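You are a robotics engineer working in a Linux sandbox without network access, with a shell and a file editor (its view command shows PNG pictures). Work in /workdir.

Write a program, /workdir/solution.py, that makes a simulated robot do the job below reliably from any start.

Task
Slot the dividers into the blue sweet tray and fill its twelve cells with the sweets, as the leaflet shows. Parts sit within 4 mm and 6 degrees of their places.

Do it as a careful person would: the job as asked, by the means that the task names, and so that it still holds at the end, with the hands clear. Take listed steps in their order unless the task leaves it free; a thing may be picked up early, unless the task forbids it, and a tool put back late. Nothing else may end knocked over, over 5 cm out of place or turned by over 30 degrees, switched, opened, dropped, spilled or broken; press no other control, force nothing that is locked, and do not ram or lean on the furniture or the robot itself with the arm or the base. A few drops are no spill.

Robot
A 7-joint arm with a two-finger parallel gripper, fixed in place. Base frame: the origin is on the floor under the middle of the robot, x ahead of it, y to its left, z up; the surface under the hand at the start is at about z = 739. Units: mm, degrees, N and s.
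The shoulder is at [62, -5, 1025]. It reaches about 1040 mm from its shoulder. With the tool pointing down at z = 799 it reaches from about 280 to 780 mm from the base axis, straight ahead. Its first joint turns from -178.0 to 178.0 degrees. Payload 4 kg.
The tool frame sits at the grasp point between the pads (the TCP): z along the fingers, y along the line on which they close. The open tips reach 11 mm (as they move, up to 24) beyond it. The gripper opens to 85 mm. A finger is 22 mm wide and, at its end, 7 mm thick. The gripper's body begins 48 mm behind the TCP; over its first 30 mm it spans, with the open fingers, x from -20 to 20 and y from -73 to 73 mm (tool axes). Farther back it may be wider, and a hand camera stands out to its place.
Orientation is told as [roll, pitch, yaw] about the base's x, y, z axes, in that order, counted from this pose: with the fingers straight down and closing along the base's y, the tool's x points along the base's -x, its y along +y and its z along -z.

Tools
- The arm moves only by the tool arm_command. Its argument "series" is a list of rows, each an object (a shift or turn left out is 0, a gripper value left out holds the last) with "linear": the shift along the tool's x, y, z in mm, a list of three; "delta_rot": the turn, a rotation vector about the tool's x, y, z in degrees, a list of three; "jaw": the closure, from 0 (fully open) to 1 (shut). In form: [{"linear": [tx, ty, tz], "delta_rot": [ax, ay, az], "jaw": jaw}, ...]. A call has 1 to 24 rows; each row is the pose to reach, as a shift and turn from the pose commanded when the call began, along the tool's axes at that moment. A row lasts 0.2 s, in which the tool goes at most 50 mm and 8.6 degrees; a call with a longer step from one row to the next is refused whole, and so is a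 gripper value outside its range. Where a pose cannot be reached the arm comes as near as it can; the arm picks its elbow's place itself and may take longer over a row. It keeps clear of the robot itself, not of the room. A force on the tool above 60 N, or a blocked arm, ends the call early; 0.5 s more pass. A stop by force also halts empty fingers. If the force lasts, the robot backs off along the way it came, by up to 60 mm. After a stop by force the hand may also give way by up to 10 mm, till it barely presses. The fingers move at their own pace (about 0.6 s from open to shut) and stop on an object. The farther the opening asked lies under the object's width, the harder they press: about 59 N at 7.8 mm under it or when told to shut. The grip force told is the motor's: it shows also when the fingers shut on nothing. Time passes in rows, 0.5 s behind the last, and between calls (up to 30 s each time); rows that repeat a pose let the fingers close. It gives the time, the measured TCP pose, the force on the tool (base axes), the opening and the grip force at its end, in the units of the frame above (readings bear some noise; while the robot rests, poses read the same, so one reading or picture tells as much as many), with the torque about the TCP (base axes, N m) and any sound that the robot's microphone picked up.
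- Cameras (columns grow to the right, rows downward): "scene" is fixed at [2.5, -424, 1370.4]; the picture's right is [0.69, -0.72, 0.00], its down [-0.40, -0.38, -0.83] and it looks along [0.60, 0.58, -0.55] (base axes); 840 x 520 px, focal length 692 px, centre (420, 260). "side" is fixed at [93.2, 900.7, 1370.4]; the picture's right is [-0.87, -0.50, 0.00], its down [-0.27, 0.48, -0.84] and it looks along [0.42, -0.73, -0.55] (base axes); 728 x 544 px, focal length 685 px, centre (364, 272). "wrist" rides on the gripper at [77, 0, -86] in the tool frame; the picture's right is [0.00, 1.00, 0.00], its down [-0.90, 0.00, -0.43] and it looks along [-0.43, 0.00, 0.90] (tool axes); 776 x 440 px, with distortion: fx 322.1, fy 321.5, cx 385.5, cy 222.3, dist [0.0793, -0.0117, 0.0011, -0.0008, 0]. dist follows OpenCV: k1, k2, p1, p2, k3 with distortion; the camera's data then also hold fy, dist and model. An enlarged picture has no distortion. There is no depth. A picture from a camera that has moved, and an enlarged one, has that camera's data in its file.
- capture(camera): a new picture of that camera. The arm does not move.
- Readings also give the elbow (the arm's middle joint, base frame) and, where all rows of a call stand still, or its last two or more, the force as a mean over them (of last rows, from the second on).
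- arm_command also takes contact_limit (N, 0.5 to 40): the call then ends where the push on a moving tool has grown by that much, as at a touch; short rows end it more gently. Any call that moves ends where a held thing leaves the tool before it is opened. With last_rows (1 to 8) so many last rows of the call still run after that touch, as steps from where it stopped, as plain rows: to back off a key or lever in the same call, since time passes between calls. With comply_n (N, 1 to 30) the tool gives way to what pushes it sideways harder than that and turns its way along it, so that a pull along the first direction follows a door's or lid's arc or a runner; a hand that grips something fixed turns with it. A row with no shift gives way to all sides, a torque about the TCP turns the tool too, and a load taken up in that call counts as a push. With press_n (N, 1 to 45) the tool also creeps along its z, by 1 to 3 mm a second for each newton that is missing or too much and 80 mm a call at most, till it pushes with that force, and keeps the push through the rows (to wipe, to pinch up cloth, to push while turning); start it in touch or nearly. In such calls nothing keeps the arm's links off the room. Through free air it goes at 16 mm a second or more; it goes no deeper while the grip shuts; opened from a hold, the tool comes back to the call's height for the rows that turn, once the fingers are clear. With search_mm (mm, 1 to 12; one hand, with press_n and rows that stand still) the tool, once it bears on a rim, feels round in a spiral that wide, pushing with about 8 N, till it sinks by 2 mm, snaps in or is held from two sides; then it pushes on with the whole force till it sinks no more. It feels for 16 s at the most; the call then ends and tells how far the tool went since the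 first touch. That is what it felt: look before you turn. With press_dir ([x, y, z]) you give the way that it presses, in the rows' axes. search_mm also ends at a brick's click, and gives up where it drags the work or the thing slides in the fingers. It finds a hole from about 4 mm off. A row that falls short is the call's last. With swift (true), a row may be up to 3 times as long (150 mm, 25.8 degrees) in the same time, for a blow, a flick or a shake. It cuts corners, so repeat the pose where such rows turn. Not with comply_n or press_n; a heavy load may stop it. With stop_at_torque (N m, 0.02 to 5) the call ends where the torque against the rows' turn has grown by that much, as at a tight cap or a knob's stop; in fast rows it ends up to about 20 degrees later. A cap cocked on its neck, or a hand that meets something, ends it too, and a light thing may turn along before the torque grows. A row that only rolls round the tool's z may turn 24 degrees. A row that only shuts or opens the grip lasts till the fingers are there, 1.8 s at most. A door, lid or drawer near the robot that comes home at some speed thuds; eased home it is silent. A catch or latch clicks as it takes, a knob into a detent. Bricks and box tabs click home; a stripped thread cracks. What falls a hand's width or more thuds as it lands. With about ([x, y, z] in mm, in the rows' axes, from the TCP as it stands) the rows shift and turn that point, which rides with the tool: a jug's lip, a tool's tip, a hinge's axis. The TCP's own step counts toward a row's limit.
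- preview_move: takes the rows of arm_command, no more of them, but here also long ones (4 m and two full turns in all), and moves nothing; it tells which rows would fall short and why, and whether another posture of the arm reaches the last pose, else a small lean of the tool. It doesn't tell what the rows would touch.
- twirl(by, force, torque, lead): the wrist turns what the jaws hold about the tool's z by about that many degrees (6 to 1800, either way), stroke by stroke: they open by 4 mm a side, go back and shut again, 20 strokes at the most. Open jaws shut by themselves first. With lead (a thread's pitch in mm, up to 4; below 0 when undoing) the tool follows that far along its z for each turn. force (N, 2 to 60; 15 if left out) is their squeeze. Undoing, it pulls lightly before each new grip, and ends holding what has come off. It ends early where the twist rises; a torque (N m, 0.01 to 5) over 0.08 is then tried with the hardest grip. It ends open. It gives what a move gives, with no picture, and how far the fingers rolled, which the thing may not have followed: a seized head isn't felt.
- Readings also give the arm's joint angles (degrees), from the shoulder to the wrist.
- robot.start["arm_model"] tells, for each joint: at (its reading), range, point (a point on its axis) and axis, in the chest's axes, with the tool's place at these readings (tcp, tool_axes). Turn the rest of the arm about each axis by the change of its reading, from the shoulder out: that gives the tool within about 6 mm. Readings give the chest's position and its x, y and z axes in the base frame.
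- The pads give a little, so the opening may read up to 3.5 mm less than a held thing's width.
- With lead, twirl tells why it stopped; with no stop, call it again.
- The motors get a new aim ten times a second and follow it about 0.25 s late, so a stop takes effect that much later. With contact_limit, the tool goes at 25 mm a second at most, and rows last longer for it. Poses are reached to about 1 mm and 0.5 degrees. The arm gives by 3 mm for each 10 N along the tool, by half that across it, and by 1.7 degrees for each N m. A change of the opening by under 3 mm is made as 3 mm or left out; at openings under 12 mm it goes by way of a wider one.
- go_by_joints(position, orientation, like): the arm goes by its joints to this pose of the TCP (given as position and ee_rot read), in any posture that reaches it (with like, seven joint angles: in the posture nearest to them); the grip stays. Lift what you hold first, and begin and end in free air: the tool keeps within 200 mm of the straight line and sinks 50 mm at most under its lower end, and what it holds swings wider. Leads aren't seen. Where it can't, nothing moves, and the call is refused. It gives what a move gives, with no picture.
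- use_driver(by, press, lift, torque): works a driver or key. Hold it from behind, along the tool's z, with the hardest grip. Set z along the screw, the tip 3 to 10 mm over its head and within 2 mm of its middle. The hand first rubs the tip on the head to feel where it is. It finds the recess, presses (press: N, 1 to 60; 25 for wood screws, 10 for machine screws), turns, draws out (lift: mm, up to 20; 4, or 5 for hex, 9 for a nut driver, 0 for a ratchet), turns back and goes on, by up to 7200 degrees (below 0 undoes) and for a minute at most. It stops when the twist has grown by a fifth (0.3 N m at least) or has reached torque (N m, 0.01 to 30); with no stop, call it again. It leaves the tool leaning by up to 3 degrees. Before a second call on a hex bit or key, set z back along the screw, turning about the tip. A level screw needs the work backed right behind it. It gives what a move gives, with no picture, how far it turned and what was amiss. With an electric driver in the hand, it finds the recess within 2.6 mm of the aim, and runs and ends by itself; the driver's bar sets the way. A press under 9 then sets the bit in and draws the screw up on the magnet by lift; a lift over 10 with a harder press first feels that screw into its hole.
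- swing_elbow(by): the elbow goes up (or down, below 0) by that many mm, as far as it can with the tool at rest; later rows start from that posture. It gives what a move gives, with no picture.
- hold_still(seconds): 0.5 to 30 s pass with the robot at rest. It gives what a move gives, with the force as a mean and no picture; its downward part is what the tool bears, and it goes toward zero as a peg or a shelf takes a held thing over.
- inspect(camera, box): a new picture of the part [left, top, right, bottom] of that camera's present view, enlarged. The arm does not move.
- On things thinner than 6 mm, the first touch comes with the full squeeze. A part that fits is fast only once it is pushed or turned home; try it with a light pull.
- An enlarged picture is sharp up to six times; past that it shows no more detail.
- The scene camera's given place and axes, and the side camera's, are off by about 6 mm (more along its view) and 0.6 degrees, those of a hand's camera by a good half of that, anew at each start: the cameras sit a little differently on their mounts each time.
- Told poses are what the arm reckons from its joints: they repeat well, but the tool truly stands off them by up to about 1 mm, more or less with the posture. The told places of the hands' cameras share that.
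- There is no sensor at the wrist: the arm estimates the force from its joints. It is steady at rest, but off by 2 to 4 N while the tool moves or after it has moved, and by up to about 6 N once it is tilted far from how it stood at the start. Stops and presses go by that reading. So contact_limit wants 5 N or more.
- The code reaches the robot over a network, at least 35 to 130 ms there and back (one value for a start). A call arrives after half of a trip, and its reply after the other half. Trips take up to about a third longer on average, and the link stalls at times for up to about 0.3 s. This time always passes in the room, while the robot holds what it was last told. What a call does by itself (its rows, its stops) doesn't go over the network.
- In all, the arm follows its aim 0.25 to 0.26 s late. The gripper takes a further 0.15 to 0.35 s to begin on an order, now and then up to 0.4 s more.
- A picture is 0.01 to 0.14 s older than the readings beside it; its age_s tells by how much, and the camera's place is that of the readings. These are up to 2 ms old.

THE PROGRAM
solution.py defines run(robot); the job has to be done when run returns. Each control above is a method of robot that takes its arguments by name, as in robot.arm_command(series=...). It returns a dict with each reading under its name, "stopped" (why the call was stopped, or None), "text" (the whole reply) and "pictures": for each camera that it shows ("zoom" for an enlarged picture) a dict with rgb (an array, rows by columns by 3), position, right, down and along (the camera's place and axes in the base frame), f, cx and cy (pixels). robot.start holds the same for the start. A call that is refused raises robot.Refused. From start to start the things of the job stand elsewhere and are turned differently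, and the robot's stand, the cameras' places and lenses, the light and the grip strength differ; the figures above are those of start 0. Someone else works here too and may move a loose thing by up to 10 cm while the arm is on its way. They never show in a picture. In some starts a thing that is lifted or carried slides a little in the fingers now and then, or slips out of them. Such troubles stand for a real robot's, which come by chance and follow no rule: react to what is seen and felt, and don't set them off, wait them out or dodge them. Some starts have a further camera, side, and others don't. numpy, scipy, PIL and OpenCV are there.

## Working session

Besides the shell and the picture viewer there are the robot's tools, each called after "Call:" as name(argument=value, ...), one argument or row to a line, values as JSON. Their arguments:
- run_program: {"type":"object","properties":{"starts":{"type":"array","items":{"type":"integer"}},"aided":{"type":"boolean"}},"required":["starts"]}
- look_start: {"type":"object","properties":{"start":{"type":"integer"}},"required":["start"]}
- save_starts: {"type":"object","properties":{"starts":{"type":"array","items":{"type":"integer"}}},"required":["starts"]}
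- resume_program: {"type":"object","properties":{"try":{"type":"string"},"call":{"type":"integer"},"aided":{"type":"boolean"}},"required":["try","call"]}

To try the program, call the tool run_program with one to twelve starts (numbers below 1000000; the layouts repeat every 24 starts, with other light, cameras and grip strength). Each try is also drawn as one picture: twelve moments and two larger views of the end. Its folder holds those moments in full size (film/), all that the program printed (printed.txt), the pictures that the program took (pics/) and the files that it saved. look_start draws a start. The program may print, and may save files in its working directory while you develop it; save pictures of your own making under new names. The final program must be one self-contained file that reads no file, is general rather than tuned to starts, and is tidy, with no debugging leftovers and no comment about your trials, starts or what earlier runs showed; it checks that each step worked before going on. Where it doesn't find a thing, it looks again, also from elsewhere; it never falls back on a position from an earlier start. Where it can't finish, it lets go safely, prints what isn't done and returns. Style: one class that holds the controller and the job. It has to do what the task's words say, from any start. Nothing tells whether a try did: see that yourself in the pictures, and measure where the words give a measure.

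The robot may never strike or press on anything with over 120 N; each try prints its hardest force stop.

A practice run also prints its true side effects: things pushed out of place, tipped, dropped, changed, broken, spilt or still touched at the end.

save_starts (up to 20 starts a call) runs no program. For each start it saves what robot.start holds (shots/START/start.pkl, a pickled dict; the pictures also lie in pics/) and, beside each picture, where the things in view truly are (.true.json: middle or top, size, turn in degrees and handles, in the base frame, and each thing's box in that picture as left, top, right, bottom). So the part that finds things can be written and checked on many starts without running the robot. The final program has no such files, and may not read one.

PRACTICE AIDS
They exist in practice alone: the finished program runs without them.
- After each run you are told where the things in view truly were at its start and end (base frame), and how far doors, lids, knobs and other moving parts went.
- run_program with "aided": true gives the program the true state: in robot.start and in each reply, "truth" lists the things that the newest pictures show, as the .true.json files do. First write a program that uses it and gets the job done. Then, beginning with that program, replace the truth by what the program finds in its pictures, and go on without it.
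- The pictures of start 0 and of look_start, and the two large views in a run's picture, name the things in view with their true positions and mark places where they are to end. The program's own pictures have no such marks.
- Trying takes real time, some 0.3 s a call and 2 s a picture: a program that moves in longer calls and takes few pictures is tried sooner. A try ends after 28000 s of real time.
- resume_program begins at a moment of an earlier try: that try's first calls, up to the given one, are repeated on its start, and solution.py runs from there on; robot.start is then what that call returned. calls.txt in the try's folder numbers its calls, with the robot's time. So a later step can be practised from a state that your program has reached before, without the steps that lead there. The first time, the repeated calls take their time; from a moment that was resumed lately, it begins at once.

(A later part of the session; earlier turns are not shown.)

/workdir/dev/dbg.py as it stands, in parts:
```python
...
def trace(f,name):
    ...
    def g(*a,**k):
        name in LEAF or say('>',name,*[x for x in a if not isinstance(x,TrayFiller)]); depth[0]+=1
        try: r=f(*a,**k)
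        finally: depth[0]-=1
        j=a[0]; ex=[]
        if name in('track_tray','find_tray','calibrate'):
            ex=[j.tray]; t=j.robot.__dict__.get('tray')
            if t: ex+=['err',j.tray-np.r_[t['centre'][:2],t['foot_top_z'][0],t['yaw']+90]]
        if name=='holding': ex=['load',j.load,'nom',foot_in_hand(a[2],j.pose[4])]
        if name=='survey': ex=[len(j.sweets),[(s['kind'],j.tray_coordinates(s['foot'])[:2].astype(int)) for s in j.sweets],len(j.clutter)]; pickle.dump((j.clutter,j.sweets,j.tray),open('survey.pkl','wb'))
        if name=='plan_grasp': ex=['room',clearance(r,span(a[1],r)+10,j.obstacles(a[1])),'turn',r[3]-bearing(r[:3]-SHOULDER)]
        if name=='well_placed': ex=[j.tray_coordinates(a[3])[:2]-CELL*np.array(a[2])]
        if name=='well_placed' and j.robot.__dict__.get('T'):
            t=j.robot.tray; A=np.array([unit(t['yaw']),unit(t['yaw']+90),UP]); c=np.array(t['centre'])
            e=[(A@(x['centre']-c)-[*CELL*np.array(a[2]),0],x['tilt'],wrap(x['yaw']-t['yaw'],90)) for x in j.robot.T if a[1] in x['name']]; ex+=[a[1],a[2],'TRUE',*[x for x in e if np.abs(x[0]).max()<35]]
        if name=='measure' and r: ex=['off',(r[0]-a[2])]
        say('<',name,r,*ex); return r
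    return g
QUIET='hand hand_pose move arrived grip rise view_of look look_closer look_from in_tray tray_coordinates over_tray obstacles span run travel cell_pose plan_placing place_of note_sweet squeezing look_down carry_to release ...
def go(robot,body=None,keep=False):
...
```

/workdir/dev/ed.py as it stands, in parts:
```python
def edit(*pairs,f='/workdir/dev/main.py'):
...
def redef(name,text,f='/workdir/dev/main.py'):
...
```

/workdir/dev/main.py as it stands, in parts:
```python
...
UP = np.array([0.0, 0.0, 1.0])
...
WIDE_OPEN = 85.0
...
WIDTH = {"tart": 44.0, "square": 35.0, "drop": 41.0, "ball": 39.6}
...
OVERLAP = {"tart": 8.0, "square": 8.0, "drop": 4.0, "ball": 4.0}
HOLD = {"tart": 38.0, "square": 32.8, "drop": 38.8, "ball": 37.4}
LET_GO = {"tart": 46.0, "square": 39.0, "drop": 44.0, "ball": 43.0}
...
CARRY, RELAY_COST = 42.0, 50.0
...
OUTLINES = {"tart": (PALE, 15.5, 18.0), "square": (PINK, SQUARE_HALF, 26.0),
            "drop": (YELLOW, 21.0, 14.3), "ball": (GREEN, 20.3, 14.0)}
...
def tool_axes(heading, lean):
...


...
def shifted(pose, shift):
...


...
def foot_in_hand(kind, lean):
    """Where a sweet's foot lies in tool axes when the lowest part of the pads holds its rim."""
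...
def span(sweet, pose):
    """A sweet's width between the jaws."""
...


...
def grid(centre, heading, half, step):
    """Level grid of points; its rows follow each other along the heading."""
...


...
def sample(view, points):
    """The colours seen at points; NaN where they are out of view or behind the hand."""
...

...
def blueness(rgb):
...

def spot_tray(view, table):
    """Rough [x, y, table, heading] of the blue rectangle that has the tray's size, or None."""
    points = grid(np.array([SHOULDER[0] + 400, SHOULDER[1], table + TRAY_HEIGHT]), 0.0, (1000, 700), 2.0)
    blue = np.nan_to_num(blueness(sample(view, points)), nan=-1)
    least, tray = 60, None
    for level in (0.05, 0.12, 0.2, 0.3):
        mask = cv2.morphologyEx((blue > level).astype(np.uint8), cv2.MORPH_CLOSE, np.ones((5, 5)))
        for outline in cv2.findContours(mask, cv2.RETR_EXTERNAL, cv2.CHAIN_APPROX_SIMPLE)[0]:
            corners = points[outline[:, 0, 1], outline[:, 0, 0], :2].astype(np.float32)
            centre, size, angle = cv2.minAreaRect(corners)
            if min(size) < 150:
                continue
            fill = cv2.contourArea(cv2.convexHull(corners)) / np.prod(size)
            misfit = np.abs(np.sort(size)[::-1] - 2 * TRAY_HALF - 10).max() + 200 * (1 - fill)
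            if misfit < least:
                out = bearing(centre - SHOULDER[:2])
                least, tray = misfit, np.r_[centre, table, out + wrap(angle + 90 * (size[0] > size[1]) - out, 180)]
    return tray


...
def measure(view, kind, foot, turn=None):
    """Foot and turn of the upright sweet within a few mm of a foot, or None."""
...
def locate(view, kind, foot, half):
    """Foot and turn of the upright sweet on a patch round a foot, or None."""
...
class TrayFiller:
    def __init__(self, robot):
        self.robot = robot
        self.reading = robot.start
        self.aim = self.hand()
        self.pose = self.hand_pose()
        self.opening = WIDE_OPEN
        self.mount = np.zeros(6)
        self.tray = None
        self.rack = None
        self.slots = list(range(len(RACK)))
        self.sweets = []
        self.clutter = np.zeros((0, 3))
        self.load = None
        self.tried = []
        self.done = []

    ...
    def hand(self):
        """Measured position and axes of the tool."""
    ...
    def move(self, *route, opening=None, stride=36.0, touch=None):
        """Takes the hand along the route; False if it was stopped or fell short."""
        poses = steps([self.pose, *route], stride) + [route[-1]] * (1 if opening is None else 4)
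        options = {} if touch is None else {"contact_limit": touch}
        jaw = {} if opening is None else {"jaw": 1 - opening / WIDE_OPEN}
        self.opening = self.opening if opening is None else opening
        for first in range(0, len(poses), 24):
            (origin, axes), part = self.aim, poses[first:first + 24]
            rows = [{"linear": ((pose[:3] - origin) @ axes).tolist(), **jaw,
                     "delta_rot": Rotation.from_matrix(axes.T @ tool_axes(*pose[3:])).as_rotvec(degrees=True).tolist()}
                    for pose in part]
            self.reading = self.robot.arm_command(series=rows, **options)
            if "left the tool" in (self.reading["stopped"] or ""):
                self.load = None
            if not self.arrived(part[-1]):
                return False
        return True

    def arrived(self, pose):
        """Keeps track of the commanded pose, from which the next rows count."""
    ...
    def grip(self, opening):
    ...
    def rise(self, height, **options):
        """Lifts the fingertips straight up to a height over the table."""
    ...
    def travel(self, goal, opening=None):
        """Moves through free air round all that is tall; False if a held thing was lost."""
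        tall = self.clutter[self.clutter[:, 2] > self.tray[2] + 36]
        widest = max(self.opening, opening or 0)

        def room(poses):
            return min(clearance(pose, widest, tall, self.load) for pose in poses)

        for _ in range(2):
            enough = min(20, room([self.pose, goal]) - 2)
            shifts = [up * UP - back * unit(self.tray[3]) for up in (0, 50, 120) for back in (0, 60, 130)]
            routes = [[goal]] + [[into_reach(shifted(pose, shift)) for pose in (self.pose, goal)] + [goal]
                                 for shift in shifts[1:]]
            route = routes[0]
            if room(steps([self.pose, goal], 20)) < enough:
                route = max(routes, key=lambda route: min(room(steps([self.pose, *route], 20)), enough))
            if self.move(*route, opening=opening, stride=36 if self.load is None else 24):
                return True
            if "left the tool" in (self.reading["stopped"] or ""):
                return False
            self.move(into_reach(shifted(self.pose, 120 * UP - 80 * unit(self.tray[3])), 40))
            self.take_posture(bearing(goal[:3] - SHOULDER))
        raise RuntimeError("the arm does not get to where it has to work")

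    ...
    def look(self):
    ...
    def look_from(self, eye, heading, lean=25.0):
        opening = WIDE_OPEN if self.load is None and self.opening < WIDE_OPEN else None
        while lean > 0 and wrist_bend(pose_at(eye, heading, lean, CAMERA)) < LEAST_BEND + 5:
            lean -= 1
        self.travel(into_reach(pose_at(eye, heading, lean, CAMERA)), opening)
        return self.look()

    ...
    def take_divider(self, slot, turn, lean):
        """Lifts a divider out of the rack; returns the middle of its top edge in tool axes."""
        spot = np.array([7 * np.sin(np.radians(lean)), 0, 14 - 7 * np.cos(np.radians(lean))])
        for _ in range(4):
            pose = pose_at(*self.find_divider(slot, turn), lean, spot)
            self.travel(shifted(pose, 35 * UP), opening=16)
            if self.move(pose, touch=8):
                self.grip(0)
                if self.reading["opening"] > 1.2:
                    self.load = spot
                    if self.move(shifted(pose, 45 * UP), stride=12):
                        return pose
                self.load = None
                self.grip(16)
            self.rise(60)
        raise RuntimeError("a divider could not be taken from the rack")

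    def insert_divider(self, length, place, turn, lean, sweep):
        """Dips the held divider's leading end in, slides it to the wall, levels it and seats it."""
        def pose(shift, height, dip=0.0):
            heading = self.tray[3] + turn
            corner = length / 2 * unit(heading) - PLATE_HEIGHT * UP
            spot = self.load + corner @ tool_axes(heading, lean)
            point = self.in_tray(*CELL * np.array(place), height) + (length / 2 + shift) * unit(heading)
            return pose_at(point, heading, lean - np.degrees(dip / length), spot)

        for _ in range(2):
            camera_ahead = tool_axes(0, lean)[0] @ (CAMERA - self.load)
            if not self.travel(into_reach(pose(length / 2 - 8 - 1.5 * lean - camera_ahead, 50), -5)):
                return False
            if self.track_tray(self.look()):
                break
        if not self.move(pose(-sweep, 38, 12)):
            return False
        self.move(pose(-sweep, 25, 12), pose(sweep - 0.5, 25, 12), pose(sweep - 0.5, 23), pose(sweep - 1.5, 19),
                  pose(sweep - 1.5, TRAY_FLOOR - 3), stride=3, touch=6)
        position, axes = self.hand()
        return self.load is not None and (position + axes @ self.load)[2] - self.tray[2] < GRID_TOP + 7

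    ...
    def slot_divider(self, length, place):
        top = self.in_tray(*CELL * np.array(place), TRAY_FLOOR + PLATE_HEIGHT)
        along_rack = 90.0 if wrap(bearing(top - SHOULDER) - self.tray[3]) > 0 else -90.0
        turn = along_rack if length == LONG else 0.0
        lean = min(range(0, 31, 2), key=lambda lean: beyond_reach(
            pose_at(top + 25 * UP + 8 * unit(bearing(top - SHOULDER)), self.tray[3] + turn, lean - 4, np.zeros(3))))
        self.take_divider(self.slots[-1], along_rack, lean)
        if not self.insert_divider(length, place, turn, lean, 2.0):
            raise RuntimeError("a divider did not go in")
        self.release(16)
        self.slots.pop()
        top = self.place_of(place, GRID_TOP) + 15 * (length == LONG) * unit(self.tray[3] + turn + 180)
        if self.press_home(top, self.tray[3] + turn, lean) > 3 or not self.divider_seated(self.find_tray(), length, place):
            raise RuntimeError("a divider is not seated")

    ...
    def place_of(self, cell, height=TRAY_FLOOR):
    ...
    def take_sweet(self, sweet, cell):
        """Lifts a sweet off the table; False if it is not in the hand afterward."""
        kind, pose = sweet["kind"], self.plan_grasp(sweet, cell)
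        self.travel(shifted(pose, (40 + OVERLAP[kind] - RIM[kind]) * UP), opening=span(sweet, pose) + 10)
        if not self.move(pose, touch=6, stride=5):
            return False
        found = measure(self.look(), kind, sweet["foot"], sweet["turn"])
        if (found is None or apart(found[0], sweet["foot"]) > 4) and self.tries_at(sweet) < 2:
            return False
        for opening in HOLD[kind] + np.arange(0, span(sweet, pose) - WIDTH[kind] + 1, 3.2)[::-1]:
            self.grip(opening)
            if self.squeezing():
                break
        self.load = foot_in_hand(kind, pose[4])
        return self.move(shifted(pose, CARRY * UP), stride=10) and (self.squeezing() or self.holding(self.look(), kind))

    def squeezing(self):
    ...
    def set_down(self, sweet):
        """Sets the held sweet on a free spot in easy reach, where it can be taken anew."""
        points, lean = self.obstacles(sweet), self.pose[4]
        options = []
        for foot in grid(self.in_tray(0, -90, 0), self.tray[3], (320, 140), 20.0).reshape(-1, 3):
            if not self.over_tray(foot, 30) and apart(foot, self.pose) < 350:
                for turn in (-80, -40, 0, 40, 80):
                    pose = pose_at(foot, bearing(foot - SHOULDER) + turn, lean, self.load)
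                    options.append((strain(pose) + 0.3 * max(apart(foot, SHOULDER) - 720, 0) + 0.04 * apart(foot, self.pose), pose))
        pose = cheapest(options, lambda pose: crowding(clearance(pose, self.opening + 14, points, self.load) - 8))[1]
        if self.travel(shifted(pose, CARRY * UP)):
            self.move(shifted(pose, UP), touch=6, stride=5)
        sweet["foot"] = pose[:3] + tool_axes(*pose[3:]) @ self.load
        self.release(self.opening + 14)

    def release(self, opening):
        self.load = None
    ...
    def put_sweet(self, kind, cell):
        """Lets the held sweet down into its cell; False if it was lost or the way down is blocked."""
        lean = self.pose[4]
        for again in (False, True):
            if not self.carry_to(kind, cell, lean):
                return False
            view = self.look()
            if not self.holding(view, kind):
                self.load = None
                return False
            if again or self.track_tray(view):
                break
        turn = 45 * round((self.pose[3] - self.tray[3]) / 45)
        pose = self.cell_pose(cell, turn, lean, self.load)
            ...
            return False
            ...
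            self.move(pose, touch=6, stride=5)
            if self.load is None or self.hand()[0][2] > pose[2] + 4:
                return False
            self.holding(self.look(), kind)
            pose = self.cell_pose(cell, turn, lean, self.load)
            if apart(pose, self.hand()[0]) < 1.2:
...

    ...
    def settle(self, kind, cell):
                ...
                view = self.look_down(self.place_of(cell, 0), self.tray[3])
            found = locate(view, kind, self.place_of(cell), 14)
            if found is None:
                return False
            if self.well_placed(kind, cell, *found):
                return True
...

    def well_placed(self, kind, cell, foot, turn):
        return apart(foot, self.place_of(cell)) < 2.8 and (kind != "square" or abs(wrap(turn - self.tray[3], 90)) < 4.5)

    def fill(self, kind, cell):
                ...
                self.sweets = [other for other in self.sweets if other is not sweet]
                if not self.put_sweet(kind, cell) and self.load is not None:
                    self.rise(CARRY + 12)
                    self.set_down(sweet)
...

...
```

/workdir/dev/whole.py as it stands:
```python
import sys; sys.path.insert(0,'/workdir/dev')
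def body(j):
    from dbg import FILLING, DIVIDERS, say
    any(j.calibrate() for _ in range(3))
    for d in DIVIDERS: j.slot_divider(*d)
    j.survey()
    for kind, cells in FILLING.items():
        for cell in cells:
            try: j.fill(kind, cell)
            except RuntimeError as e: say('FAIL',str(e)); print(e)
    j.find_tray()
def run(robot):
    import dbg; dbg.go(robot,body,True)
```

```bash
cd /workdir/dev; cp main.py main_v2.py; cat > e6.py <<'E'
from ed import *
edit('HOLD = {"tart": 38.0,','HOLD = {"tart": 41.0,',
'''        self.load = None
        self.tried = []
''','''        self.held = None
        self.load = None
        self.tried = []
''',
'''            if "left the tool" in (self.reading["stopped"] or ""):
                self.load = None
            if not self.arrived(part[-1]):
                return False
        return True
''','''            if self.arrived(part[-1]):
                continue
            if "left the tool" not in (self.reading["stopped"] or "") or (self.held and not self.holding()):
                return False
            reached = np.linalg.norm(np.array(part) - self.pose, axis=1).argmin()
            return self.move(*poses[min(first + reached + 1, len(poses) - 1):], stride=stride + 9, touch=touch)
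        return True
''',
'''        tall = self.clutter[self.clutter[:, 2] > self.tray[2] + 36]
        widest = max(self.opening, opening or 0)
''','''        tall = self.clutter[self.clutter[:, 2] > self.tray[2] + 36]
        widest, held = max(self.opening, opening or 0), self.held
        if abs(self.reading["joint angles"][2]) > 35 and not held:
            self.reading = self.robot.swing_elbow(by=200)
            self.arrived(self.pose)
''',
'''            if self.move(*route, opening=opening, stride=36 if self.load is None else 24):
                return True
            if "left the tool" in (self.reading["stopped"] or ""):
                return False
''','''            if self.move(*route, opening=opening, stride=24 if held else 36):
                return True
            if held and not self.held:
                return False
''',
'opening = WIDE_OPEN if self.load is None and self.opening < WIDE_OPEN else None','opening = WIDE_OPEN if self.opening < WIDE_OPEN and not self.held else None',
'''                    self.load = spot
                    if self.move(shifted(pose, 45 * UP), stride=12):
                        return pose
                self.load = None
                self.grip(16)
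            self.rise(60)
''','''                    self.held, self.load = "divider", spot
                    if self.move(shifted(pose, 45 * UP), stride=12):
                        return
            self.release(16)
''',
'return self.load is not None and (position + axes @ self.load)[2]','return self.held and (position + axes @ self.load)[2]',
'''        for opening in HOLD[kind] + np.arange(0, span(sweet, pose) - WIDTH[kind] + 1, 3.2)[::-1]:
            self.grip(opening)
            if self.squeezing():
                break
        self.load = foot_in_hand(kind, pose[4])
        return self.move(shifted(pose, CARRY * UP), stride=10) and (self.squeezing() or self.holding(self.look(), kind))
''','''        for opening in np.arange(HOLD[kind], span(sweet, pose) + 5, 3.3)[::-1]:
            self.grip(opening)
            if self.squeezing():
                break
        self.held, self.load = kind, foot_in_hand(kind, pose[4])
        return self.move(shifted(pose, CARRY * UP), stride=10) and self.holding()
''',
'''            view = self.look()
            if not self.holding(view, kind):
                self.load = None
                return False
''','''            view = self.look()
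            if not self.holding(view):
                return False
''',
'''            if self.load is None or self.hand()[0][2] > pose[2] + 4:
                return False
            self.holding(self.look(), kind)
''','''            if not self.held or self.hand()[0][2] > pose[2] + 4:
                return False
            self.follow_load(self.look())
''',
'''        self.load = None
        self.grip(opening)
''','''        self.held = self.load = None
        self.grip(opening)
''',
'''                if not self.put_sweet(kind, cell) and self.load is not None:
''','''                if not self.put_sweet(kind, cell) and self.held:
''',
'''        if self.travel(shifted(pose, CARRY * UP)):
            self.move(shifted(pose, UP), touch=6, stride=5)
        sweet["foot"] = pose[:3] + tool_axes(*pose[3:]) @ self.load
''','''        sweet["foot"] = pose[:3] + tool_axes(*pose[3:]) @ self.load
        if self.travel(shifted(pose, CARRY * UP)):
            self.move(shifted(pose, UP), touch=6, stride=5)
''',
'''            found = locate(view, kind, self.place_of(cell), 14)
            if found is None:
                return False
''','''            if self.cell_empty(view, cell):
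                return False
            found = locate(without_blue(view), kind, self.place_of(cell), 14)
            if found is None:
                break
''',
'''    def well_placed(self''','''    def cell_empty(self, view, cell):
        return np.mean(blueness(sample(view, grid(self.place_of(cell, 22), self.tray[3], (14, 14), 2.0))) > 0.12) > 0.7

    def well_placed(self''',
'''def spot_tray(view''','''def without_blue(view):
    rgb = view["rgb"]
    return {**view, "rgb": np.where(blueness(rgb)[..., None] > 0.12, rgb[..., 1:2], rgb)}


def spot_tray(view''',
'''        if not self.insert_divider(length, place, turn, lean, 2.0):
            raise RuntimeError("a divider did not go in")
        self.release(16)
''','''        spot = self.load
        for _ in range(3):
            if not self.insert_divider(length, place, turn, lean, 2.0):
                raise RuntimeError("a divider did not go in")
            self.release(16)
            self.grip(0)
            if self.reading["opening"] < 1.2:
                break
            self.held, self.load = "divider", spot
''')
redef('holding','''
    def follow_load(self, view):
        """Follows a sweet that slides along the pads; False if it is not seen between them."""
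        position, axes = self.hand()
        foot = position + axes @ self.load
        found = measure(view, self.held, foot, self.pose[3])
        if found:
            ray = found[0] + OUTLINES[self.held][2] * UP - view["eye"]
            slid = found[0] - foot
            self.load = self.load + (slid - ray * (slid @ ray) / (ray @ ray)) @ axes * [1, 0, 1]
        return found is not None

    def holding(self, view=None):
        """Whether the load is still in the hand. A tart is too soft to be felt."""
        if self.held == "divider":
            there = self.reading["opening"] > 1.2
        else:
            seen = self.follow_load(view or self.look())
            there = self.reading["grasp_force"] > 1.5 or (seen and self.held == "tart")
        if not there:
            self.held = self.load = None
        return there
''')
E
python e6.py && sed -i "s/ex=\['load',j.load,'nom',foot_in_hand(a\[2\],j.pose\[4\])\]/ex=['load',j.load]/; s/^QUIET='hand/QUIET='tries_at follow_load cell_empty hand/" dbg.py && cp whole.py ../solution.py
```

```text
(no output)
```

Call:
run_program(
  starts=[12,13,14,15,16,17,18,19,20,21,22,23],
  aided=true,
)

```text
start 12: the program ran to its end; ended at 577 s after 400 calls; force stops 0; side effects: none; picture: runs/021_start12/film.png
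truly, at the start (base frame, mm): blue sweet tray middle [655.0, 106.0, 763.0], turned -92.0 degrees; long divider middle [501.0, 113.0, 767.0], turned -93.0 degrees; long divider middle [530.0, 112.0, 767.0], turned -93.0 degrees; short divider middle [414.0, 117.0, 767.0], turned -93.0 degrees; short divider middle [443.0, 116.0, 767.0], turned -93.0 degrees; short divider middle [472.0, 114.0, 767.0], turned -93.0 degrees; coconut tart middle [822.0, 384.0, 759.0], turned -150.0 degrees; coconut drop middle [685.0, 317.0, 762.0], turned 64.0 degrees; pink coconut square middle [422.0, 336.0, 762.0], turned 95.0 degrees; coconut tart middle [794.0, 280.0, 759.0], turned 159.0 degrees; pink coconut square middle [522.0, 315.0, 762.0], turned 121.0 degrees; tamarind ball middle [594.0, 319.0, 763.0], turned -87.0 degrees; tamarind ball middle [410.0, -158.0, 763.0], turned -23.0 degrees; pink coconut square middle [624.0, -71.0, 762.0], turned 66.0 degrees; coconut tart middle [409.0, -69.0, 759.0], turned -151.0 degrees; pink coconut square middle [495.0, -225.0, 762.0], turned 89.0 degrees
truly, at the end (base frame, mm): blue sweet tray middle [655.0, 106.0, 763.0], turned -92.0 degrees; long divider middle [625.0, 106.0, 766.0], turned -92.0 degrees; long divider middle [686.0, 104.0, 766.0], turned -92.0 degrees; short divider middle [653.0, 44.0, 766.0], turned 178.0 degrees; short divider middle [658.0, 166.0, 766.0], turned 178.0 degrees; short divider middle [656.0, 105.0, 766.0], turned 178.0 degrees; coconut tart middle [598.0, 199.0, 763.0], turned 133.0 degrees; coconut drop middle [716.0, 73.0, 766.0], turned 75.0 degrees; pink coconut square middle [594.0, 78.0, 766.0], turned 88.0 degrees; coconut tart middle [720.0, 195.0, 763.0], turned -174.0 degrees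; pink coconut square middle [659.0, 197.0, 766.0], turned 88.0 degrees; tamarind ball middle [656.0, 136.0, 767.0], turned -79.0 degrees; tamarind ball middle [654.0, 76.0, 767.0], turned -47.0 degrees; pink coconut square middle [718.0, 134.0, 766.0], turned 88.0 degrees; coconut tart middle [591.0, 18.0, 763.0], turned 178.0 degrees; pink coconut square middle [652.0, 14.0, 766.0], turned 178.0 degrees
a square does not sit in the middle of its cell
real 517 cpu 28

start 13: the program ran to its end; ended at 757 s after 549 calls; force stops 0; side effects: none; picture: runs/021_start13/film.png
truly, at the start (base frame, mm): blue sweet tray middle [753.0, 132.0, 753.0], turned -101.0 degrees; long divider middle [574.0, 164.0, 757.0], turned -89.0 degrees; long divider middle [603.0, 165.0, 757.0], turned -89.0 degrees; short divider middle [487.0, 163.0, 757.0], turned -89.0 degrees; short divider middle [516.0, 163.0, 757.0], turned -89.0 degrees; short divider middle [545.0, 164.0, 757.0], turned -89.0 degrees; coconut tart middle [523.0, 375.0, 749.0], turned -5.0 degrees; coconut drop middle [786.0, 426.0, 752.0], turned -180.0 degrees; pink coconut square middle [623.0, 351.0, 752.0], turned -161.0 degrees; coconut tart middle [848.0, 338.0, 749.0], turned 18.0 degrees; pink coconut square middle [514.0, 460.0, 752.0], turned 87.0 degrees; tamarind ball middle [699.0, 412.0, 753.0], turned -62.0 degrees; tamarind ball middle [721.0, -172.0, 753.0], turned -92.0 degrees; pink coconut square middle [523.0, -172.0, 752.0], turned -68.0 degrees; coconut tart middle [478.0, 23.0, 749.0], turned -58.0 degrees; pink coconut square middle [799.0, -92.0, 752.0], turned -155.0 degrees
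truly, at the end (base frame, mm): blue sweet tray middle [755.0, 133.0, 753.0], turned -101.0 degrees; long divider middle [725.0, 140.0, 756.0], turned -101.0 degrees; long divider middle [785.0, 128.0, 756.0], turned -101.0 degrees; short divider middle [743.0, 74.0, 756.0], turned 168.0 degrees; short divider middle [767.0, 193.0, 756.0], turned 169.0 degrees; short divider middle [755.0, 134.0, 756.0], turned 169.0 degrees; coconut tart middle [678.0, 56.0, 753.0], turned -11.0 degrees; coconut drop middle [702.0, 175.0, 756.0], turned -172.0 degrees; pink coconut square middle [773.0, 224.0, 756.0], turned 169.0 degrees; coconut tart middle [833.0, 211.0, 753.0], turned 18.0 degrees; pink coconut square middle [690.0, 116.0, 756.0], turned 79.0 degrees; tamarind ball middle [760.0, 163.0, 757.0], turned -59.0 degrees; tamarind ball middle [749.0, 103.0, 757.0], turned -44.0 degrees; pink coconut square middle [738.0, 43.0, 756.0], turned -101.0 degrees; coconut tart middle [797.0, 31.0, 753.0], turned -24.0 degrees; pink coconut square middle [820.0, 152.0, 756.0], turned 169.0 degrees
real 721 cpu 63

start 14: the program ran to its end; ended at 663 s after 441 calls; force stops 0; side effects: none; picture: runs/021_start14/film.png
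truly, at the start (base frame, mm): blue sweet tray middle [626.0, 393.0, 745.0], turned -74.0 degrees; long divider middle [435.0, 387.0, 749.0], turned -73.0 degrees; long divider middle [463.0, 395.0, 749.0], turned -73.0 degrees; short divider middle [352.0, 362.0, 749.0], turned -73.0 degrees; short divider middle [380.0, 370.0, 749.0], turned -73.0 degrees; short divider middle [408.0, 378.0, 749.0], turned -73.0 degrees; coconut tart middle [424.0, 635.0, 741.0], turned 43.0 degrees; coconut drop middle [354.0, 606.0, 744.0], turned -91.0 degrees; pink coconut square middle [411.0, 548.0, 744.0], turned 11.0 degrees; coconut tart middle [622.0, 678.0, 741.0], turned 86.0 degrees; pink coconut square middle [553.0, 577.0, 744.0], turned 48.0 degrees; tamarind ball middle [631.0, 761.0, 745.0], turned 102.0 degrees; tamarind ball middle [524.0, 213.0, 745.0], turned 29.0 degrees; pink coconut square middle [518.0, 118.0, 744.0], turned 170.0 degrees; coconut tart middle [431.0, 160.0, 741.0], turned -20.0 degrees; pink coconut square middle [544.0, 44.0, 744.0], turned 152.0 degrees
truly, at the end (base frame, mm): blue sweet tray middle [627.0, 394.0, 745.0], turned -74.0 degrees; long divider middle [597.0, 387.0, 748.0], turned -74.0 degrees; long divider middle [656.0, 404.0, 748.0], turned -74.0 degrees; short divider middle [644.0, 337.0, 748.0], turned -164.0 degrees; short divider middle [610.0, 454.0, 748.0], turned -163.0 degrees; short divider middle [626.0, 395.0, 748.0], turned -165.0 degrees; coconut tart middle [659.0, 499.0, 745.0], turned 45.0 degrees; coconut drop middle [559.0, 408.0, 748.0], turned -92.0 degrees; pink coconut square middle [602.0, 483.0, 748.0], turned 16.0 degrees; coconut tart middle [542.0, 466.0, 745.0], turned 103.0 degrees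; pink coconut square middle [678.0, 442.0, 748.0], turned 15.0 degrees; tamarind ball middle [634.0, 367.0, 749.0], turned 14.0 degrees; tamarind ball middle [618.0, 424.0, 749.0], turned 61.0 degrees; pink coconut square middle [653.0, 307.0, 748.0], turned -164.0 degrees; coconut tart middle [594.0, 289.0, 745.0], turned 11.0 degrees; pink coconut square middle [577.0, 350.0, 748.0], turned -164.0 degrees
real 589 cpu 39

start 15: the program ran to its end; ended at 531 s after 373 calls; force stops 0; side effects: none; picture: runs/021_start15/film.png
truly, at the start (base frame, mm): blue sweet tray middle [603.0, 377.0, 747.0], turned -79.0 degrees; long divider middle [431.0, 286.0, 751.0], turned -71.0 degrees; long divider middle [458.0, 295.0, 751.0], turned -71.0 degrees; short divider middle [348.0, 258.0, 751.0], turned -71.0 degrees; short divider middle [376.0, 267.0, 751.0], turned -71.0 degrees; short divider middle [403.0, 276.0, 751.0], turned -71.0 degrees; coconut tart middle [324.0, 483.0, 743.0], turned -68.0 degrees; coconut drop middle [435.0, 521.0, 746.0], turned -126.0 degrees; pink coconut square middle [296.0, 559.0, 746.0], turned 148.0 degrees; coconut tart middle [568.0, 638.0, 743.0], turned -27.0 degrees; pink coconut square middle [624.0, 571.0, 746.0], turned 66.0 degrees; tamarind ball middle [498.0, 570.0, 747.0], turned -52.0 degrees; tamarind ball middle [506.0, -5.0, 747.0], turned -81.0 degrees; pink coconut square middle [522.0, 77.0, 746.0], turned -125.0 degrees; coconut tart middle [398.0, 113.0, 743.0], turned 44.0 degrees; pink coconut square middle [662.0, 114.0, 746.0], turned -18.0 degrees
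truly, at the end (base frame, mm): blue sweet tray middle [604.0, 378.0, 747.0], turned -79.0 degrees; long divider middle [574.0, 372.0, 750.0], turned -79.0 degrees; long divider middle [634.0, 384.0, 750.0], turned -79.0 degrees; short divider middle [616.0, 318.0, 750.0], turned -169.0 degrees; short divider middle [592.0, 438.0, 750.0], turned -169.0 degrees; short divider middle [604.0, 377.0, 750.0], turned -169.0 degrees; coconut tart middle [527.0, 456.0, 747.0], turned -73.0 degrees; coconut drop middle [540.0, 396.0, 750.0], turned -129.0 degrees; pink coconut square middle [587.0, 468.0, 750.0], turned 101.0 degrees; coconut tart middle [647.0, 480.0, 747.0], turned -17.0 degrees; pink coconut square middle [658.0, 419.0, 750.0], turned 11.0 degrees; tamarind ball middle [598.0, 408.0, 751.0], turned -43.0 degrees; tamarind ball middle [610.0, 348.0, 751.0], turned -23.0 degrees; pink coconut square middle [551.0, 337.0, 750.0], turned -79.0 degrees; coconut tart middle [560.0, 274.0, 747.0], turned 85.0 degrees; pink coconut square middle [623.0, 288.0, 750.0], turned 11.0 degrees
real 477 cpu 21

start 16: the program ran to its end; ended at 680 s after 453 calls; force stops 0; side effects: none; picture: runs/021_start16/film.png
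truly, at the start (base frame, mm): blue sweet tray middle [670.0, -37.0, 755.0], turned -102.0 degrees; long divider middle [520.0, 11.0, 759.0], turned -106.0 degrees; long divider middle [548.0, 4.0, 759.0], turned -106.0 degrees; short divider middle [437.0, 35.0, 759.0], turned -106.0 degrees; short divider middle [465.0, 27.0, 759.0], turned -106.0 degrees; short divider middle [492.0, 19.0, 759.0], turned -106.0 degrees; coconut tart middle [463.0, 170.0, 751.0], turned 74.0 degrees; coconut drop middle [892.0, 202.0, 754.0], turned -68.0 degrees; pink coconut square middle [528.0, 173.0, 754.0], turned 179.0 degrees; coconut tart middle [642.0, 253.0, 751.0], turned -148.0 degrees; pink coconut square middle [529.0, 245.0, 754.0], turned 160.0 degrees; tamarind ball middle [747.0, 162.0, 755.0], turned -56.0 degrees; tamarind ball middle [613.0, -299.0, 755.0], turned -51.0 degrees; pink coconut square middle [672.0, -205.0, 754.0], turned -97.0 degrees; coconut tart middle [385.0, -205.0, 751.0], turned 98.0 degrees; pink coconut square middle [685.0, -278.0, 754.0], turned -99.0 degrees
truly, at the end (base frame, mm): blue sweet tray middle [673.0, -36.0, 755.0], turned -103.0 degrees; long divider middle [643.0, -29.0, 758.0], turned -103.0 degrees; long divider middle [703.0, -42.0, 758.0], turned -103.0 degrees; short divider middle [660.0, -95.0, 758.0], turned 167.0 degrees; short divider middle [687.0, 23.0, 758.0], turned 167.0 degrees; short divider middle [673.0, -36.0, 758.0], turned 167.0 degrees; coconut tart middle [593.0, -112.0, 755.0], turned 53.0 degrees; coconut drop middle [622.0, 6.0, 758.0], turned -50.0 degrees; pink coconut square middle [694.0, 53.0, 758.0], turned 167.0 degrees; coconut tart middle [754.0, 39.0, 755.0], turned 124.0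 degrees; pink coconut square middle [606.0, -52.0, 758.0], turned 77.0 degrees; tamarind ball middle [680.0, -7.0, 759.0], turned -20.0 degrees; tamarind ball middle [666.0, -66.0, 759.0], turned 10.0 degrees; pink coconut square middle [740.0, -20.0, 758.0], turned -13.0 degrees; coconut tart middle [635.0, 67.0, 755.0], turned 101.0 degrees; pink coconut square middle [653.0, -125.0, 758.0], turned -104.0 degrees
real 610 cpu 40

start 17: the program ran to its end; ended at 1064 s after 787 calls; force stops 0; side effects: none; picture: runs/021_start17/film.png
truly, at the start (base frame, mm): blue sweet tray middle [608.0, 387.0, 764.0], turned -78.0 degrees; long divider middle [447.0, 382.0, 768.0], turned -78.0 degrees; long divider middle [476.0, 389.0, 768.0], turned -78.0 degrees; short divider middle [362.0, 364.0, 768.0], turned -78.0 degrees; short divider middle [391.0, 370.0, 768.0], turned -78.0 degrees; short divider middle [419.0, 376.0, 768.0], turned -78.0 degrees; coconut tart middle [318.0, 655.0, 760.0], turned 152.0 degrees; coconut drop middle [513.0, 588.0, 763.0], turned -27.0 degrees; pink coconut square middle [346.0, 571.0, 763.0], turned 15.0 degrees; coconut tart middle [507.0, 704.0, 760.0], turned -105.0 degrees; pink coconut square middle [439.0, 590.0, 763.0], turned -152.0 degrees; tamarind ball middle [582.0, 628.0, 764.0], turned -82.0 degrees; tamarind ball middle [385.0, 203.0, 764.0], turned -135.0 degrees; pink coconut square middle [761.0, 232.0, 763.0], turned 63.0 degrees; coconut tart middle [474.0, 78.0, 760.0], turned 140.0 degrees; pink coconut square middle [453.0, 193.0, 763.0], turned 81.0 degrees
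truly, at the end (base frame, mm): blue sweet tray middle [612.0, 390.0, 764.0], turned -77.0 degrees; long divider middle [582.0, 384.0, 767.0], turned -77.0 degrees; long divider middle [642.0, 397.0, 767.0], turned -77.0 degrees; short divider middle [625.0, 331.0, 767.0], turned -167.0 degrees; short divider middle [598.0, 450.0, 767.0], turned -167.0 degrees; short divider middle [612.0, 390.0, 767.0], turned -167.0 degrees; coconut tart middle [650.0, 493.0, 764.0], turned 134.0 degrees; coconut drop middle [545.0, 407.0, 767.0], turned -17.0 degrees; pink coconut square middle [559.0, 347.0, 767.0], turned 13.0 degrees; coconut tart middle [508.0, 704.0, 760.0], turned -105.0 degrees; pink coconut square middle [591.0, 479.0, 767.0], turned -167.0 degrees; tamarind ball middle [605.0, 421.0, 768.0], turned -71.0 degrees; tamarind ball middle [619.0, 360.0, 768.0], turned -107.0 degrees; pink coconut square middle [665.0, 433.0, 767.0], turned 103.0 degrees; coconut tart middle [532.0, 466.0, 764.0], turned -176.0 degrees; pink coconut square middle [632.0, 301.0, 767.0], turned 103.0 degrees
a tart could not be put in its cell
real 987 cpu 133

start 18: the program ran to its end; ended at 858 s after 606 calls; force stops 0; side effects: none; picture: runs/021_start18/film.png
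truly, at the start (base frame, mm): blue sweet tray middle [749.0, 83.0, 756.0], turned -94.0 degrees; long divider middle [594.0, 95.0, 760.0], turned -94.0 degrees; long divider middle [622.0, 93.0, 760.0], turned -94.0 degrees; short divider middle [507.0, 102.0, 760.0], turned -94.0 degrees; short divider middle [536.0, 99.0, 760.0], turned -94.0 degrees; short divider middle [565.0, 97.0, 760.0], turned -94.0 degrees; coconut tart middle [688.0, 343.0, 752.0], turned 5.0 degrees; coconut drop middle [866.0, 371.0, 755.0], turned 29.0 degrees; pink coconut square middle [704.0, 260.0, 755.0], turned -177.0 degrees; coconut tart middle [598.0, 301.0, 752.0], turned -98.0 degrees; pink coconut square middle [503.0, 298.0, 755.0], turned -34.0 degrees; tamarind ball middle [818.0, 305.0, 756.0], turned -86.0 degrees; tamarind ball middle [674.0, -203.0, 756.0], turned -23.0 degrees; pink coconut square middle [828.0, -154.0, 755.0], turned 167.0 degrees; coconut tart middle [566.0, -79.0, 752.0], turned -167.0 degrees; pink coconut square middle [735.0, -216.0, 755.0], turned 166.0 degrees
truly, at the end (base frame, mm): blue sweet tray middle [753.0, 86.0, 756.0], turned -94.0 degrees; long divider middle [722.0, 88.0, 759.0], turned -94.0 degrees; long divider middle [783.0, 84.0, 760.0], turned -94.0 degrees; short divider middle [749.0, 25.0, 759.0], turned 175.0 degrees; short divider middle [757.0, 147.0, 759.0], turned 177.0 degrees; short divider middle [753.0, 86.0, 760.0], turned 177.0 degrees; coconut tart middle [698.0, 181.0, 756.0], turned 17.0 degrees; coconut drop middle [694.0, 120.0, 759.0], turned -48.0 degrees; pink coconut square middle [704.0, 260.0, 755.0], turned -177.0 degrees; coconut tart middle [820.0, 173.0, 756.0], turned -89.0 degrees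; pink coconut square middle [759.0, 178.0, 759.0], turned -93.0 degrees; tamarind ball middle [755.0, 116.0, 760.0], turned -62.0 degrees; tamarind ball middle [751.0, 54.0, 760.0], turned -54.0 degrees; pink coconut square middle [748.0, -6.0, 759.0], turned -93.0 degrees; coconut tart middle [808.0, -10.0, 756.0], turned 159.0 degrees; pink coconut square middle [817.0, 112.0, 759.0], turned 176.0 degrees
a square could not be put in its cell
real 830 cpu 105

start 19: the program ran to its end; ended at 265 s after 132 calls; force stops 0; side effects: none; picture: runs/021_start19/film.png
truly, at the start (base frame, mm): blue sweet tray middle [430.0, 569.0, 749.0], turned 1.0 degrees; long divider middle [419.0, 387.0, 753.0], turned -5.0 degrees; long divider middle [422.0, 416.0, 753.0], turned -5.0 degrees; short divider middle [411.0, 300.0, 753.0], turned -5.0 degrees; short divider middle [413.0, 329.0, 753.0], turned -5.0 degrees; short divider middle [416.0, 358.0, 753.0], turned -5.0 degrees; coconut tart middle [132.0, 370.0, 745.0], turned 175.0 degrees; coconut drop middle [249.0, 296.0, 748.0], turned -176.0 degrees; pink coconut square middle [180.0, 688.0, 748.0], turned -27.0 degrees; coconut tart middle [223.0, 564.0, 745.0], turned 57.0 degrees; pink coconut square middle [214.0, 355.0, 748.0], turned -79.0 degrees; tamarind ball middle [257.0, 472.0, 749.0], turned -105.0 degrees; tamarind ball middle [590.0, 400.0, 749.0], turned -56.0 degrees; pink coconut square middle [653.0, 545.0, 748.0], turned 150.0 degrees; coconut tart middle [639.0, 625.0, 745.0], turned 56.0 degrees; pink coconut square middle [633.0, 476.0, 748.0], turned -51.0 degrees
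truly, at the end (base frame, mm): blue sweet tray middle [432.0, 571.0, 749.0], turned 1.0 degrees; long divider middle [433.0, 540.0, 752.0], turned 1.0 degrees; long divider middle [431.0, 601.0, 752.0], turned 1.0 degrees; short divider middle [412.0, 314.0, 749.0], turned -4.0 degrees; short divider middle [371.0, 569.0, 752.0], turned 91.0 degrees; short divider middle [432.0, 570.0, 752.0], turned 91.0 degrees; coconut tart middle [132.0, 370.0, 745.0], turned 175.0 degrees; coconut drop middle [249.0, 296.0, 748.0], turned -176.0 degrees; pink coconut square middle [180.0, 688.0, 748.0], turned -27.0 degrees; coconut tart middle [223.0, 564.0, 745.0], turned 57.0 degrees; pink coconut square middle [214.0, 355.0, 748.0], turned -79.0 degrees; tamarind ball middle [257.0, 472.0, 749.0], turned -105.0 degrees; tamarind ball middle [590.0, 400.0, 749.0], turned -56.0 degrees; pink coconut square middle [653.0, 545.0, 748.0], turned 150.0 degrees; coconut tart middle [639.0, 625.0, 745.0], turned 56.0 degrees; pink coconut square middle [633.0, 476.0, 748.0], turned -51.0 degrees
f(*a,**k)
           ~^^^^^^^^
  File "/workdir/dev/main.py", line 758, in find_divider
    raise RuntimeError("a divider was not found in the rack")
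RuntimeError: a divider was not found in the rack

real 213 cpu 7

start 20: the program ran to its end; ended at 89 s after 49 calls; force stops 0; side effects: none; picture: runs/021_start20/film.png
truly, at the start (base frame, mm): blue sweet tray middle [738.0, 155.0, 754.0], turned -102.0 degrees; long divider middle [563.0, 169.0, 758.0], turned -104.0 degrees; long divider middle [591.0, 161.0, 758.0], turned -104.0 degrees; short divider middle [479.0, 190.0, 758.0], turned -104.0 degrees; short divider middle [507.0, 183.0, 758.0], turned -104.0 degrees; short divider middle [535.0, 176.0, 758.0], turned -104.0 degrees; coconut tart middle [939.0, 294.0, 750.0], turned -44.0 degrees; coconut drop middle [625.0, 334.0, 753.0], turned -176.0 degrees; pink coconut square middle [533.0, 362.0, 752.0], turned 66.0 degrees; coconut tart middle [716.0, 373.0, 750.0], turned 169.0 degrees; pink coconut square middle [565.0, 463.0, 752.0], turned -32.0 degrees; tamarind ball middle [872.0, 347.0, 754.0], turned -39.0 degrees; tamarind ball middle [655.0, -3.0, 754.0], turned -172.0 degrees; pink coconut square middle [502.0, -42.0, 752.0], turned 43.0 degrees; coconut tart middle [767.0, -60.0, 750.0], turned -8.0 degrees; pink coconut square middle [700.0, -153.0, 752.0], turned -20.0 degrees
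truly, at the end (base frame, mm): blue sweet tray middle [739.0, 156.0, 754.0], turned -102.0 degrees; long divider middle [550.0, 172.0, 754.0], turned -104.0 degrees; long divider middle [769.0, 149.0, 757.0], turned -102.0 degrees; short divider middle [478.0, 190.0, 758.0], turned -104.0 degrees; short divider middle [506.0, 183.0, 758.0], turned -104.0 degrees; short divider middle [534.0, 176.0, 758.0], turned -104.0 degrees; coconut tart middle [939.0, 294.0, 750.0], turned -44.0 degrees; coconut drop middle [625.0, 334.0, 753.0], turned -176.0 degrees; pink coconut square middle [533.0, 362.0, 752.0], turned 66.0 degrees; coconut tart middle [716.0, 373.0, 750.0], turned 169.0 degrees; pink coconut square middle [565.0, 463.0, 752.0], turned -32.0 degrees; tamarind ball middle [872.0, 347.0, 754.0], turned -39.0 degrees; tamarind ball middle [655.0, -3.0, 754.0], turned -172.0 degrees; pink coconut square middle [502.0, -42.0, 752.0], turned 43.0 degrees; coconut tart middle [767.0, -60.0, 750.0], turned -8.0 degrees; pink coconut square middle [700.0, -153.0, 752.0], turned -20.0 degrees
f(*a,**k)
           ~^^^^^^^^
  File "/workdir/dev/main.py", line 758, in find_divider
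    raise RuntimeError("a divider was not found in the rack")
RuntimeError: a divider was not found in the rack

real 76 cpu 7

start 21: the program ran to its end; ended at 558 s after 377 calls; force stops 0; side effects: none; picture: runs/021_start21/film.png
truly, at the start (base frame, mm): blue sweet tray middle [614.0, 164.0, 760.0], turned -90.0 degrees; long divider middle [446.0, 133.0, 764.0], turned -83.0 degrees; long divider middle [474.0, 136.0, 764.0], turned -83.0 degrees; short divider middle [359.0, 122.0, 764.0], turned -83.0 degrees; short divider middle [388.0, 125.0, 764.0], turned -83.0 degrees; short divider middle [417.0, 129.0, 764.0], turned -83.0 degrees; coconut tart middle [381.0, 411.0, 756.0], turned -155.0 degrees; coconut drop middle [519.0, 408.0, 759.0], turned 108.0 degrees; pink coconut square middle [466.0, 324.0, 759.0], turned 57.0 degrees; coconut tart middle [774.0, 389.0, 756.0], turned -95.0 degrees; pink coconut square middle [389.0, 341.0, 759.0], turned 111.0 degrees; tamarind ball middle [670.0, 429.0, 760.0], turned -36.0 degrees; tamarind ball middle [423.0, -124.0, 760.0], turned 22.0 degrees; pink coconut square middle [404.0, -45.0, 759.0], turned -89.0 degrees; coconut tart middle [331.0, -130.0, 756.0], turned 44.0 degrees; pink coconut square middle [658.0, -96.0, 759.0], turned 118.0 degrees
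truly, at the end (base frame, mm): blue sweet tray middle [620.0, 166.0, 760.0], turned -90.0 degrees; long divider middle [590.0, 165.0, 763.0], turned -90.0 degrees; long divider middle [650.0, 165.0, 763.0], turned -89.0 degrees; short divider middle [620.0, 104.0, 763.0], turned 180.0 degrees; short divider middle [619.0, 226.0, 763.0], turned 180.0 degrees; short divider middle [620.0, 165.0, 763.0], turned 180.0 degrees; coconut tart middle [558.0, 257.0, 760.0], turned -169.0 degrees; coconut drop middle [559.0, 196.0, 763.0], turned 108.0 degrees; pink coconut square middle [681.0, 197.0, 763.0], turned 1.0 degrees; coconut tart middle [680.0, 257.0, 760.0], turned -80.0 degrees; pink coconut square middle [619.0, 257.0, 763.0], turned 90.0 degrees; tamarind ball middle [619.0, 195.0, 764.0], turned -21.0 degrees; tamarind ball middle [620.0, 135.0, 764.0], turned -8.0 degrees; pink coconut square middle [560.0, 135.0, 763.0], turned -90.0 degrees; coconut tart middle [560.0, 74.0, 760.0], turned 74.0 degrees; pink coconut square middle [621.0, 74.0, 763.0], turned 90.0 degrees
real 494 cpu 20

start 22: the program ran to its end; ended at 563 s after 402 calls; force stops 0; side effects: none; picture: runs/021_start22/film.png
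truly, at the start (base frame, mm): blue sweet tray middle [602.0, 311.0, 758.0], turned -43.0 degrees; long divider middle [451.0, 223.0, 762.0], turned -34.0 degrees; long divider middle [468.0, 247.0, 762.0], turned -34.0 degrees; short divider middle [403.0, 151.0, 762.0], turned -34.0 degrees; short divider middle [419.0, 175.0, 762.0], turned -34.0 degrees; short divider middle [435.0, 199.0, 762.0], turned -34.0 degrees; coconut tart middle [261.0, 290.0, 754.0], turned 125.0 degrees; coconut drop middle [303.0, 349.0, 757.0], turned -125.0 degrees; pink coconut square middle [549.0, 609.0, 756.0], turned 154.0 degrees; coconut tart middle [400.0, 514.0, 754.0], turned -117.0 degrees; pink coconut square middle [482.0, 544.0, 756.0], turned -88.0 degrees; tamarind ball middle [430.0, 436.0, 758.0], turned -149.0 degrees; tamarind ball middle [747.0, 100.0, 758.0], turned -41.0 degrees; pink coconut square middle [822.0, 212.0, 756.0], turned -93.0 degrees; coconut tart middle [656.0, 10.0, 754.0], turned 48.0 degrees; pink coconut square middle [659.0, 129.0, 756.0], turned 25.0 degrees
truly, at the end (base frame, mm): blue sweet tray middle [605.0, 312.0, 758.0], turned -43.0 degrees; long divider middle [584.0, 289.0, 761.0], turned -43.0 degrees; long divider middle [626.0, 334.0, 761.0], turned -43.0 degrees; short divider middle [650.0, 270.0, 761.0], turned 47.0 degrees; short divider middle [561.0, 353.0, 761.0], turned 47.0 degrees; short divider middle [605.0, 312.0, 761.0], turned 47.0 degrees; coconut tart middle [497.0, 329.0, 758.0], turned 101.0 degrees; coconut drop middle [542.0, 287.0, 761.0], turned 178.0 degrees; pink coconut square middle [538.0, 374.0, 760.0], turned 137.0 degrees; coconut tart middle [580.0, 419.0, 758.0], turned -84.0 degrees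; pink coconut square middle [624.0, 377.0, 760.0], turned -133.0 degrees; tamarind ball middle [583.0, 332.0, 762.0], turned 168.0 degrees; tamarind ball middle [628.0, 290.0, 762.0], turned -52.0 degrees; pink coconut square middle [587.0, 246.0, 760.0], turned -43.0 degrees; coconut tart middle [632.0, 205.0, 758.0], turned 49.0 degrees; pink coconut square middle [674.0, 250.0, 760.0], turned 47.0 degrees
real 517 cpu 29

start 23: the program ran to its end; ended at 130 s after 66 calls; force stops 0; side effects: none; picture: runs/021_start23/film.png
truly, at the start (base frame, mm): blue sweet tray middle [686.0, 30.0, 751.0], turned -103.0 degrees; long divider middle [520.0, 61.0, 755.0], turned -101.0 degrees; long divider middle [549.0, 55.0, 755.0], turned -101.0 degrees; short divider middle [435.0, 77.0, 755.0], turned -101.0 degrees; short divider middle [463.0, 71.0, 755.0], turned -101.0 degrees; short divider middle [492.0, 66.0, 755.0], turned -101.0 degrees; coconut tart middle [623.0, 339.0, 747.0], turned -25.0 degrees; coconut drop middle [719.0, 209.0, 750.0], turned 90.0 degrees; pink coconut square middle [712.0, 292.0, 750.0], turned -164.0 degrees; coconut tart middle [556.0, 246.0, 747.0], turned -87.0 degrees; pink coconut square middle [918.0, 281.0, 750.0], turned 25.0 degrees; tamarind ball middle [638.0, 222.0, 751.0], turned 25.0 degrees; tamarind ball middle [660.0, -278.0, 751.0], turned -81.0 degrees; pink coconut square middle [689.0, -179.0, 750.0], turned -158.0 degrees; coconut tart middle [420.0, -95.0, 747.0], turned -2.0 degrees; pink coconut square middle [378.0, -183.0, 750.0], turned 23.0 degrees
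truly, at the end (base frame, mm): blue sweet tray middle [686.0, 30.0, 751.0], turned -103.0 degrees; long divider middle [533.0, 58.0, 751.0], turned -101.0 degrees; long divider middle [715.0, 25.0, 754.0], turned -103.0 degrees; short divider middle [434.0, 77.0, 755.0], turned -101.0 degrees; short divider middle [463.0, 71.0, 755.0], turned -101.0 degrees; short divider middle [491.0, 66.0, 755.0], turned -101.0 degrees; coconut tart middle [623.0, 339.0, 747.0], turned -25.0 degrees; coconut drop middle [719.0, 209.0, 750.0], turned 90.0 degrees; pink coconut square middle [712.0, 292.0, 750.0], turned -164.0 degrees; coconut tart middle [556.0, 246.0, 747.0], turned -87.0 degrees; pink coconut square middle [918.0, 281.0, 750.0], turned 25.0 degrees; tamarind ball middle [638.0, 222.0, 751.0], turned 25.0 degrees; tamarind ball middle [660.0, -278.0, 751.0], turned -81.0 degrees; pink coconut square middle [689.0, -179.0, 750.0], turned -158.0 degrees; coconut tart middle [420.0, -95.0, 747.0], turned -2.0 degrees; pink coconut square middle [378.0, -183.0, 750.0], turned 23.0 degrees
f(*a,**k)
           ~^^^^^^^^
  File "/workdir/dev/main.py", line 758, in find_divider
    raise RuntimeError("a divider was not found in the rack")
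RuntimeError: a divider was not found in the rack

real 104 cpu 7
```

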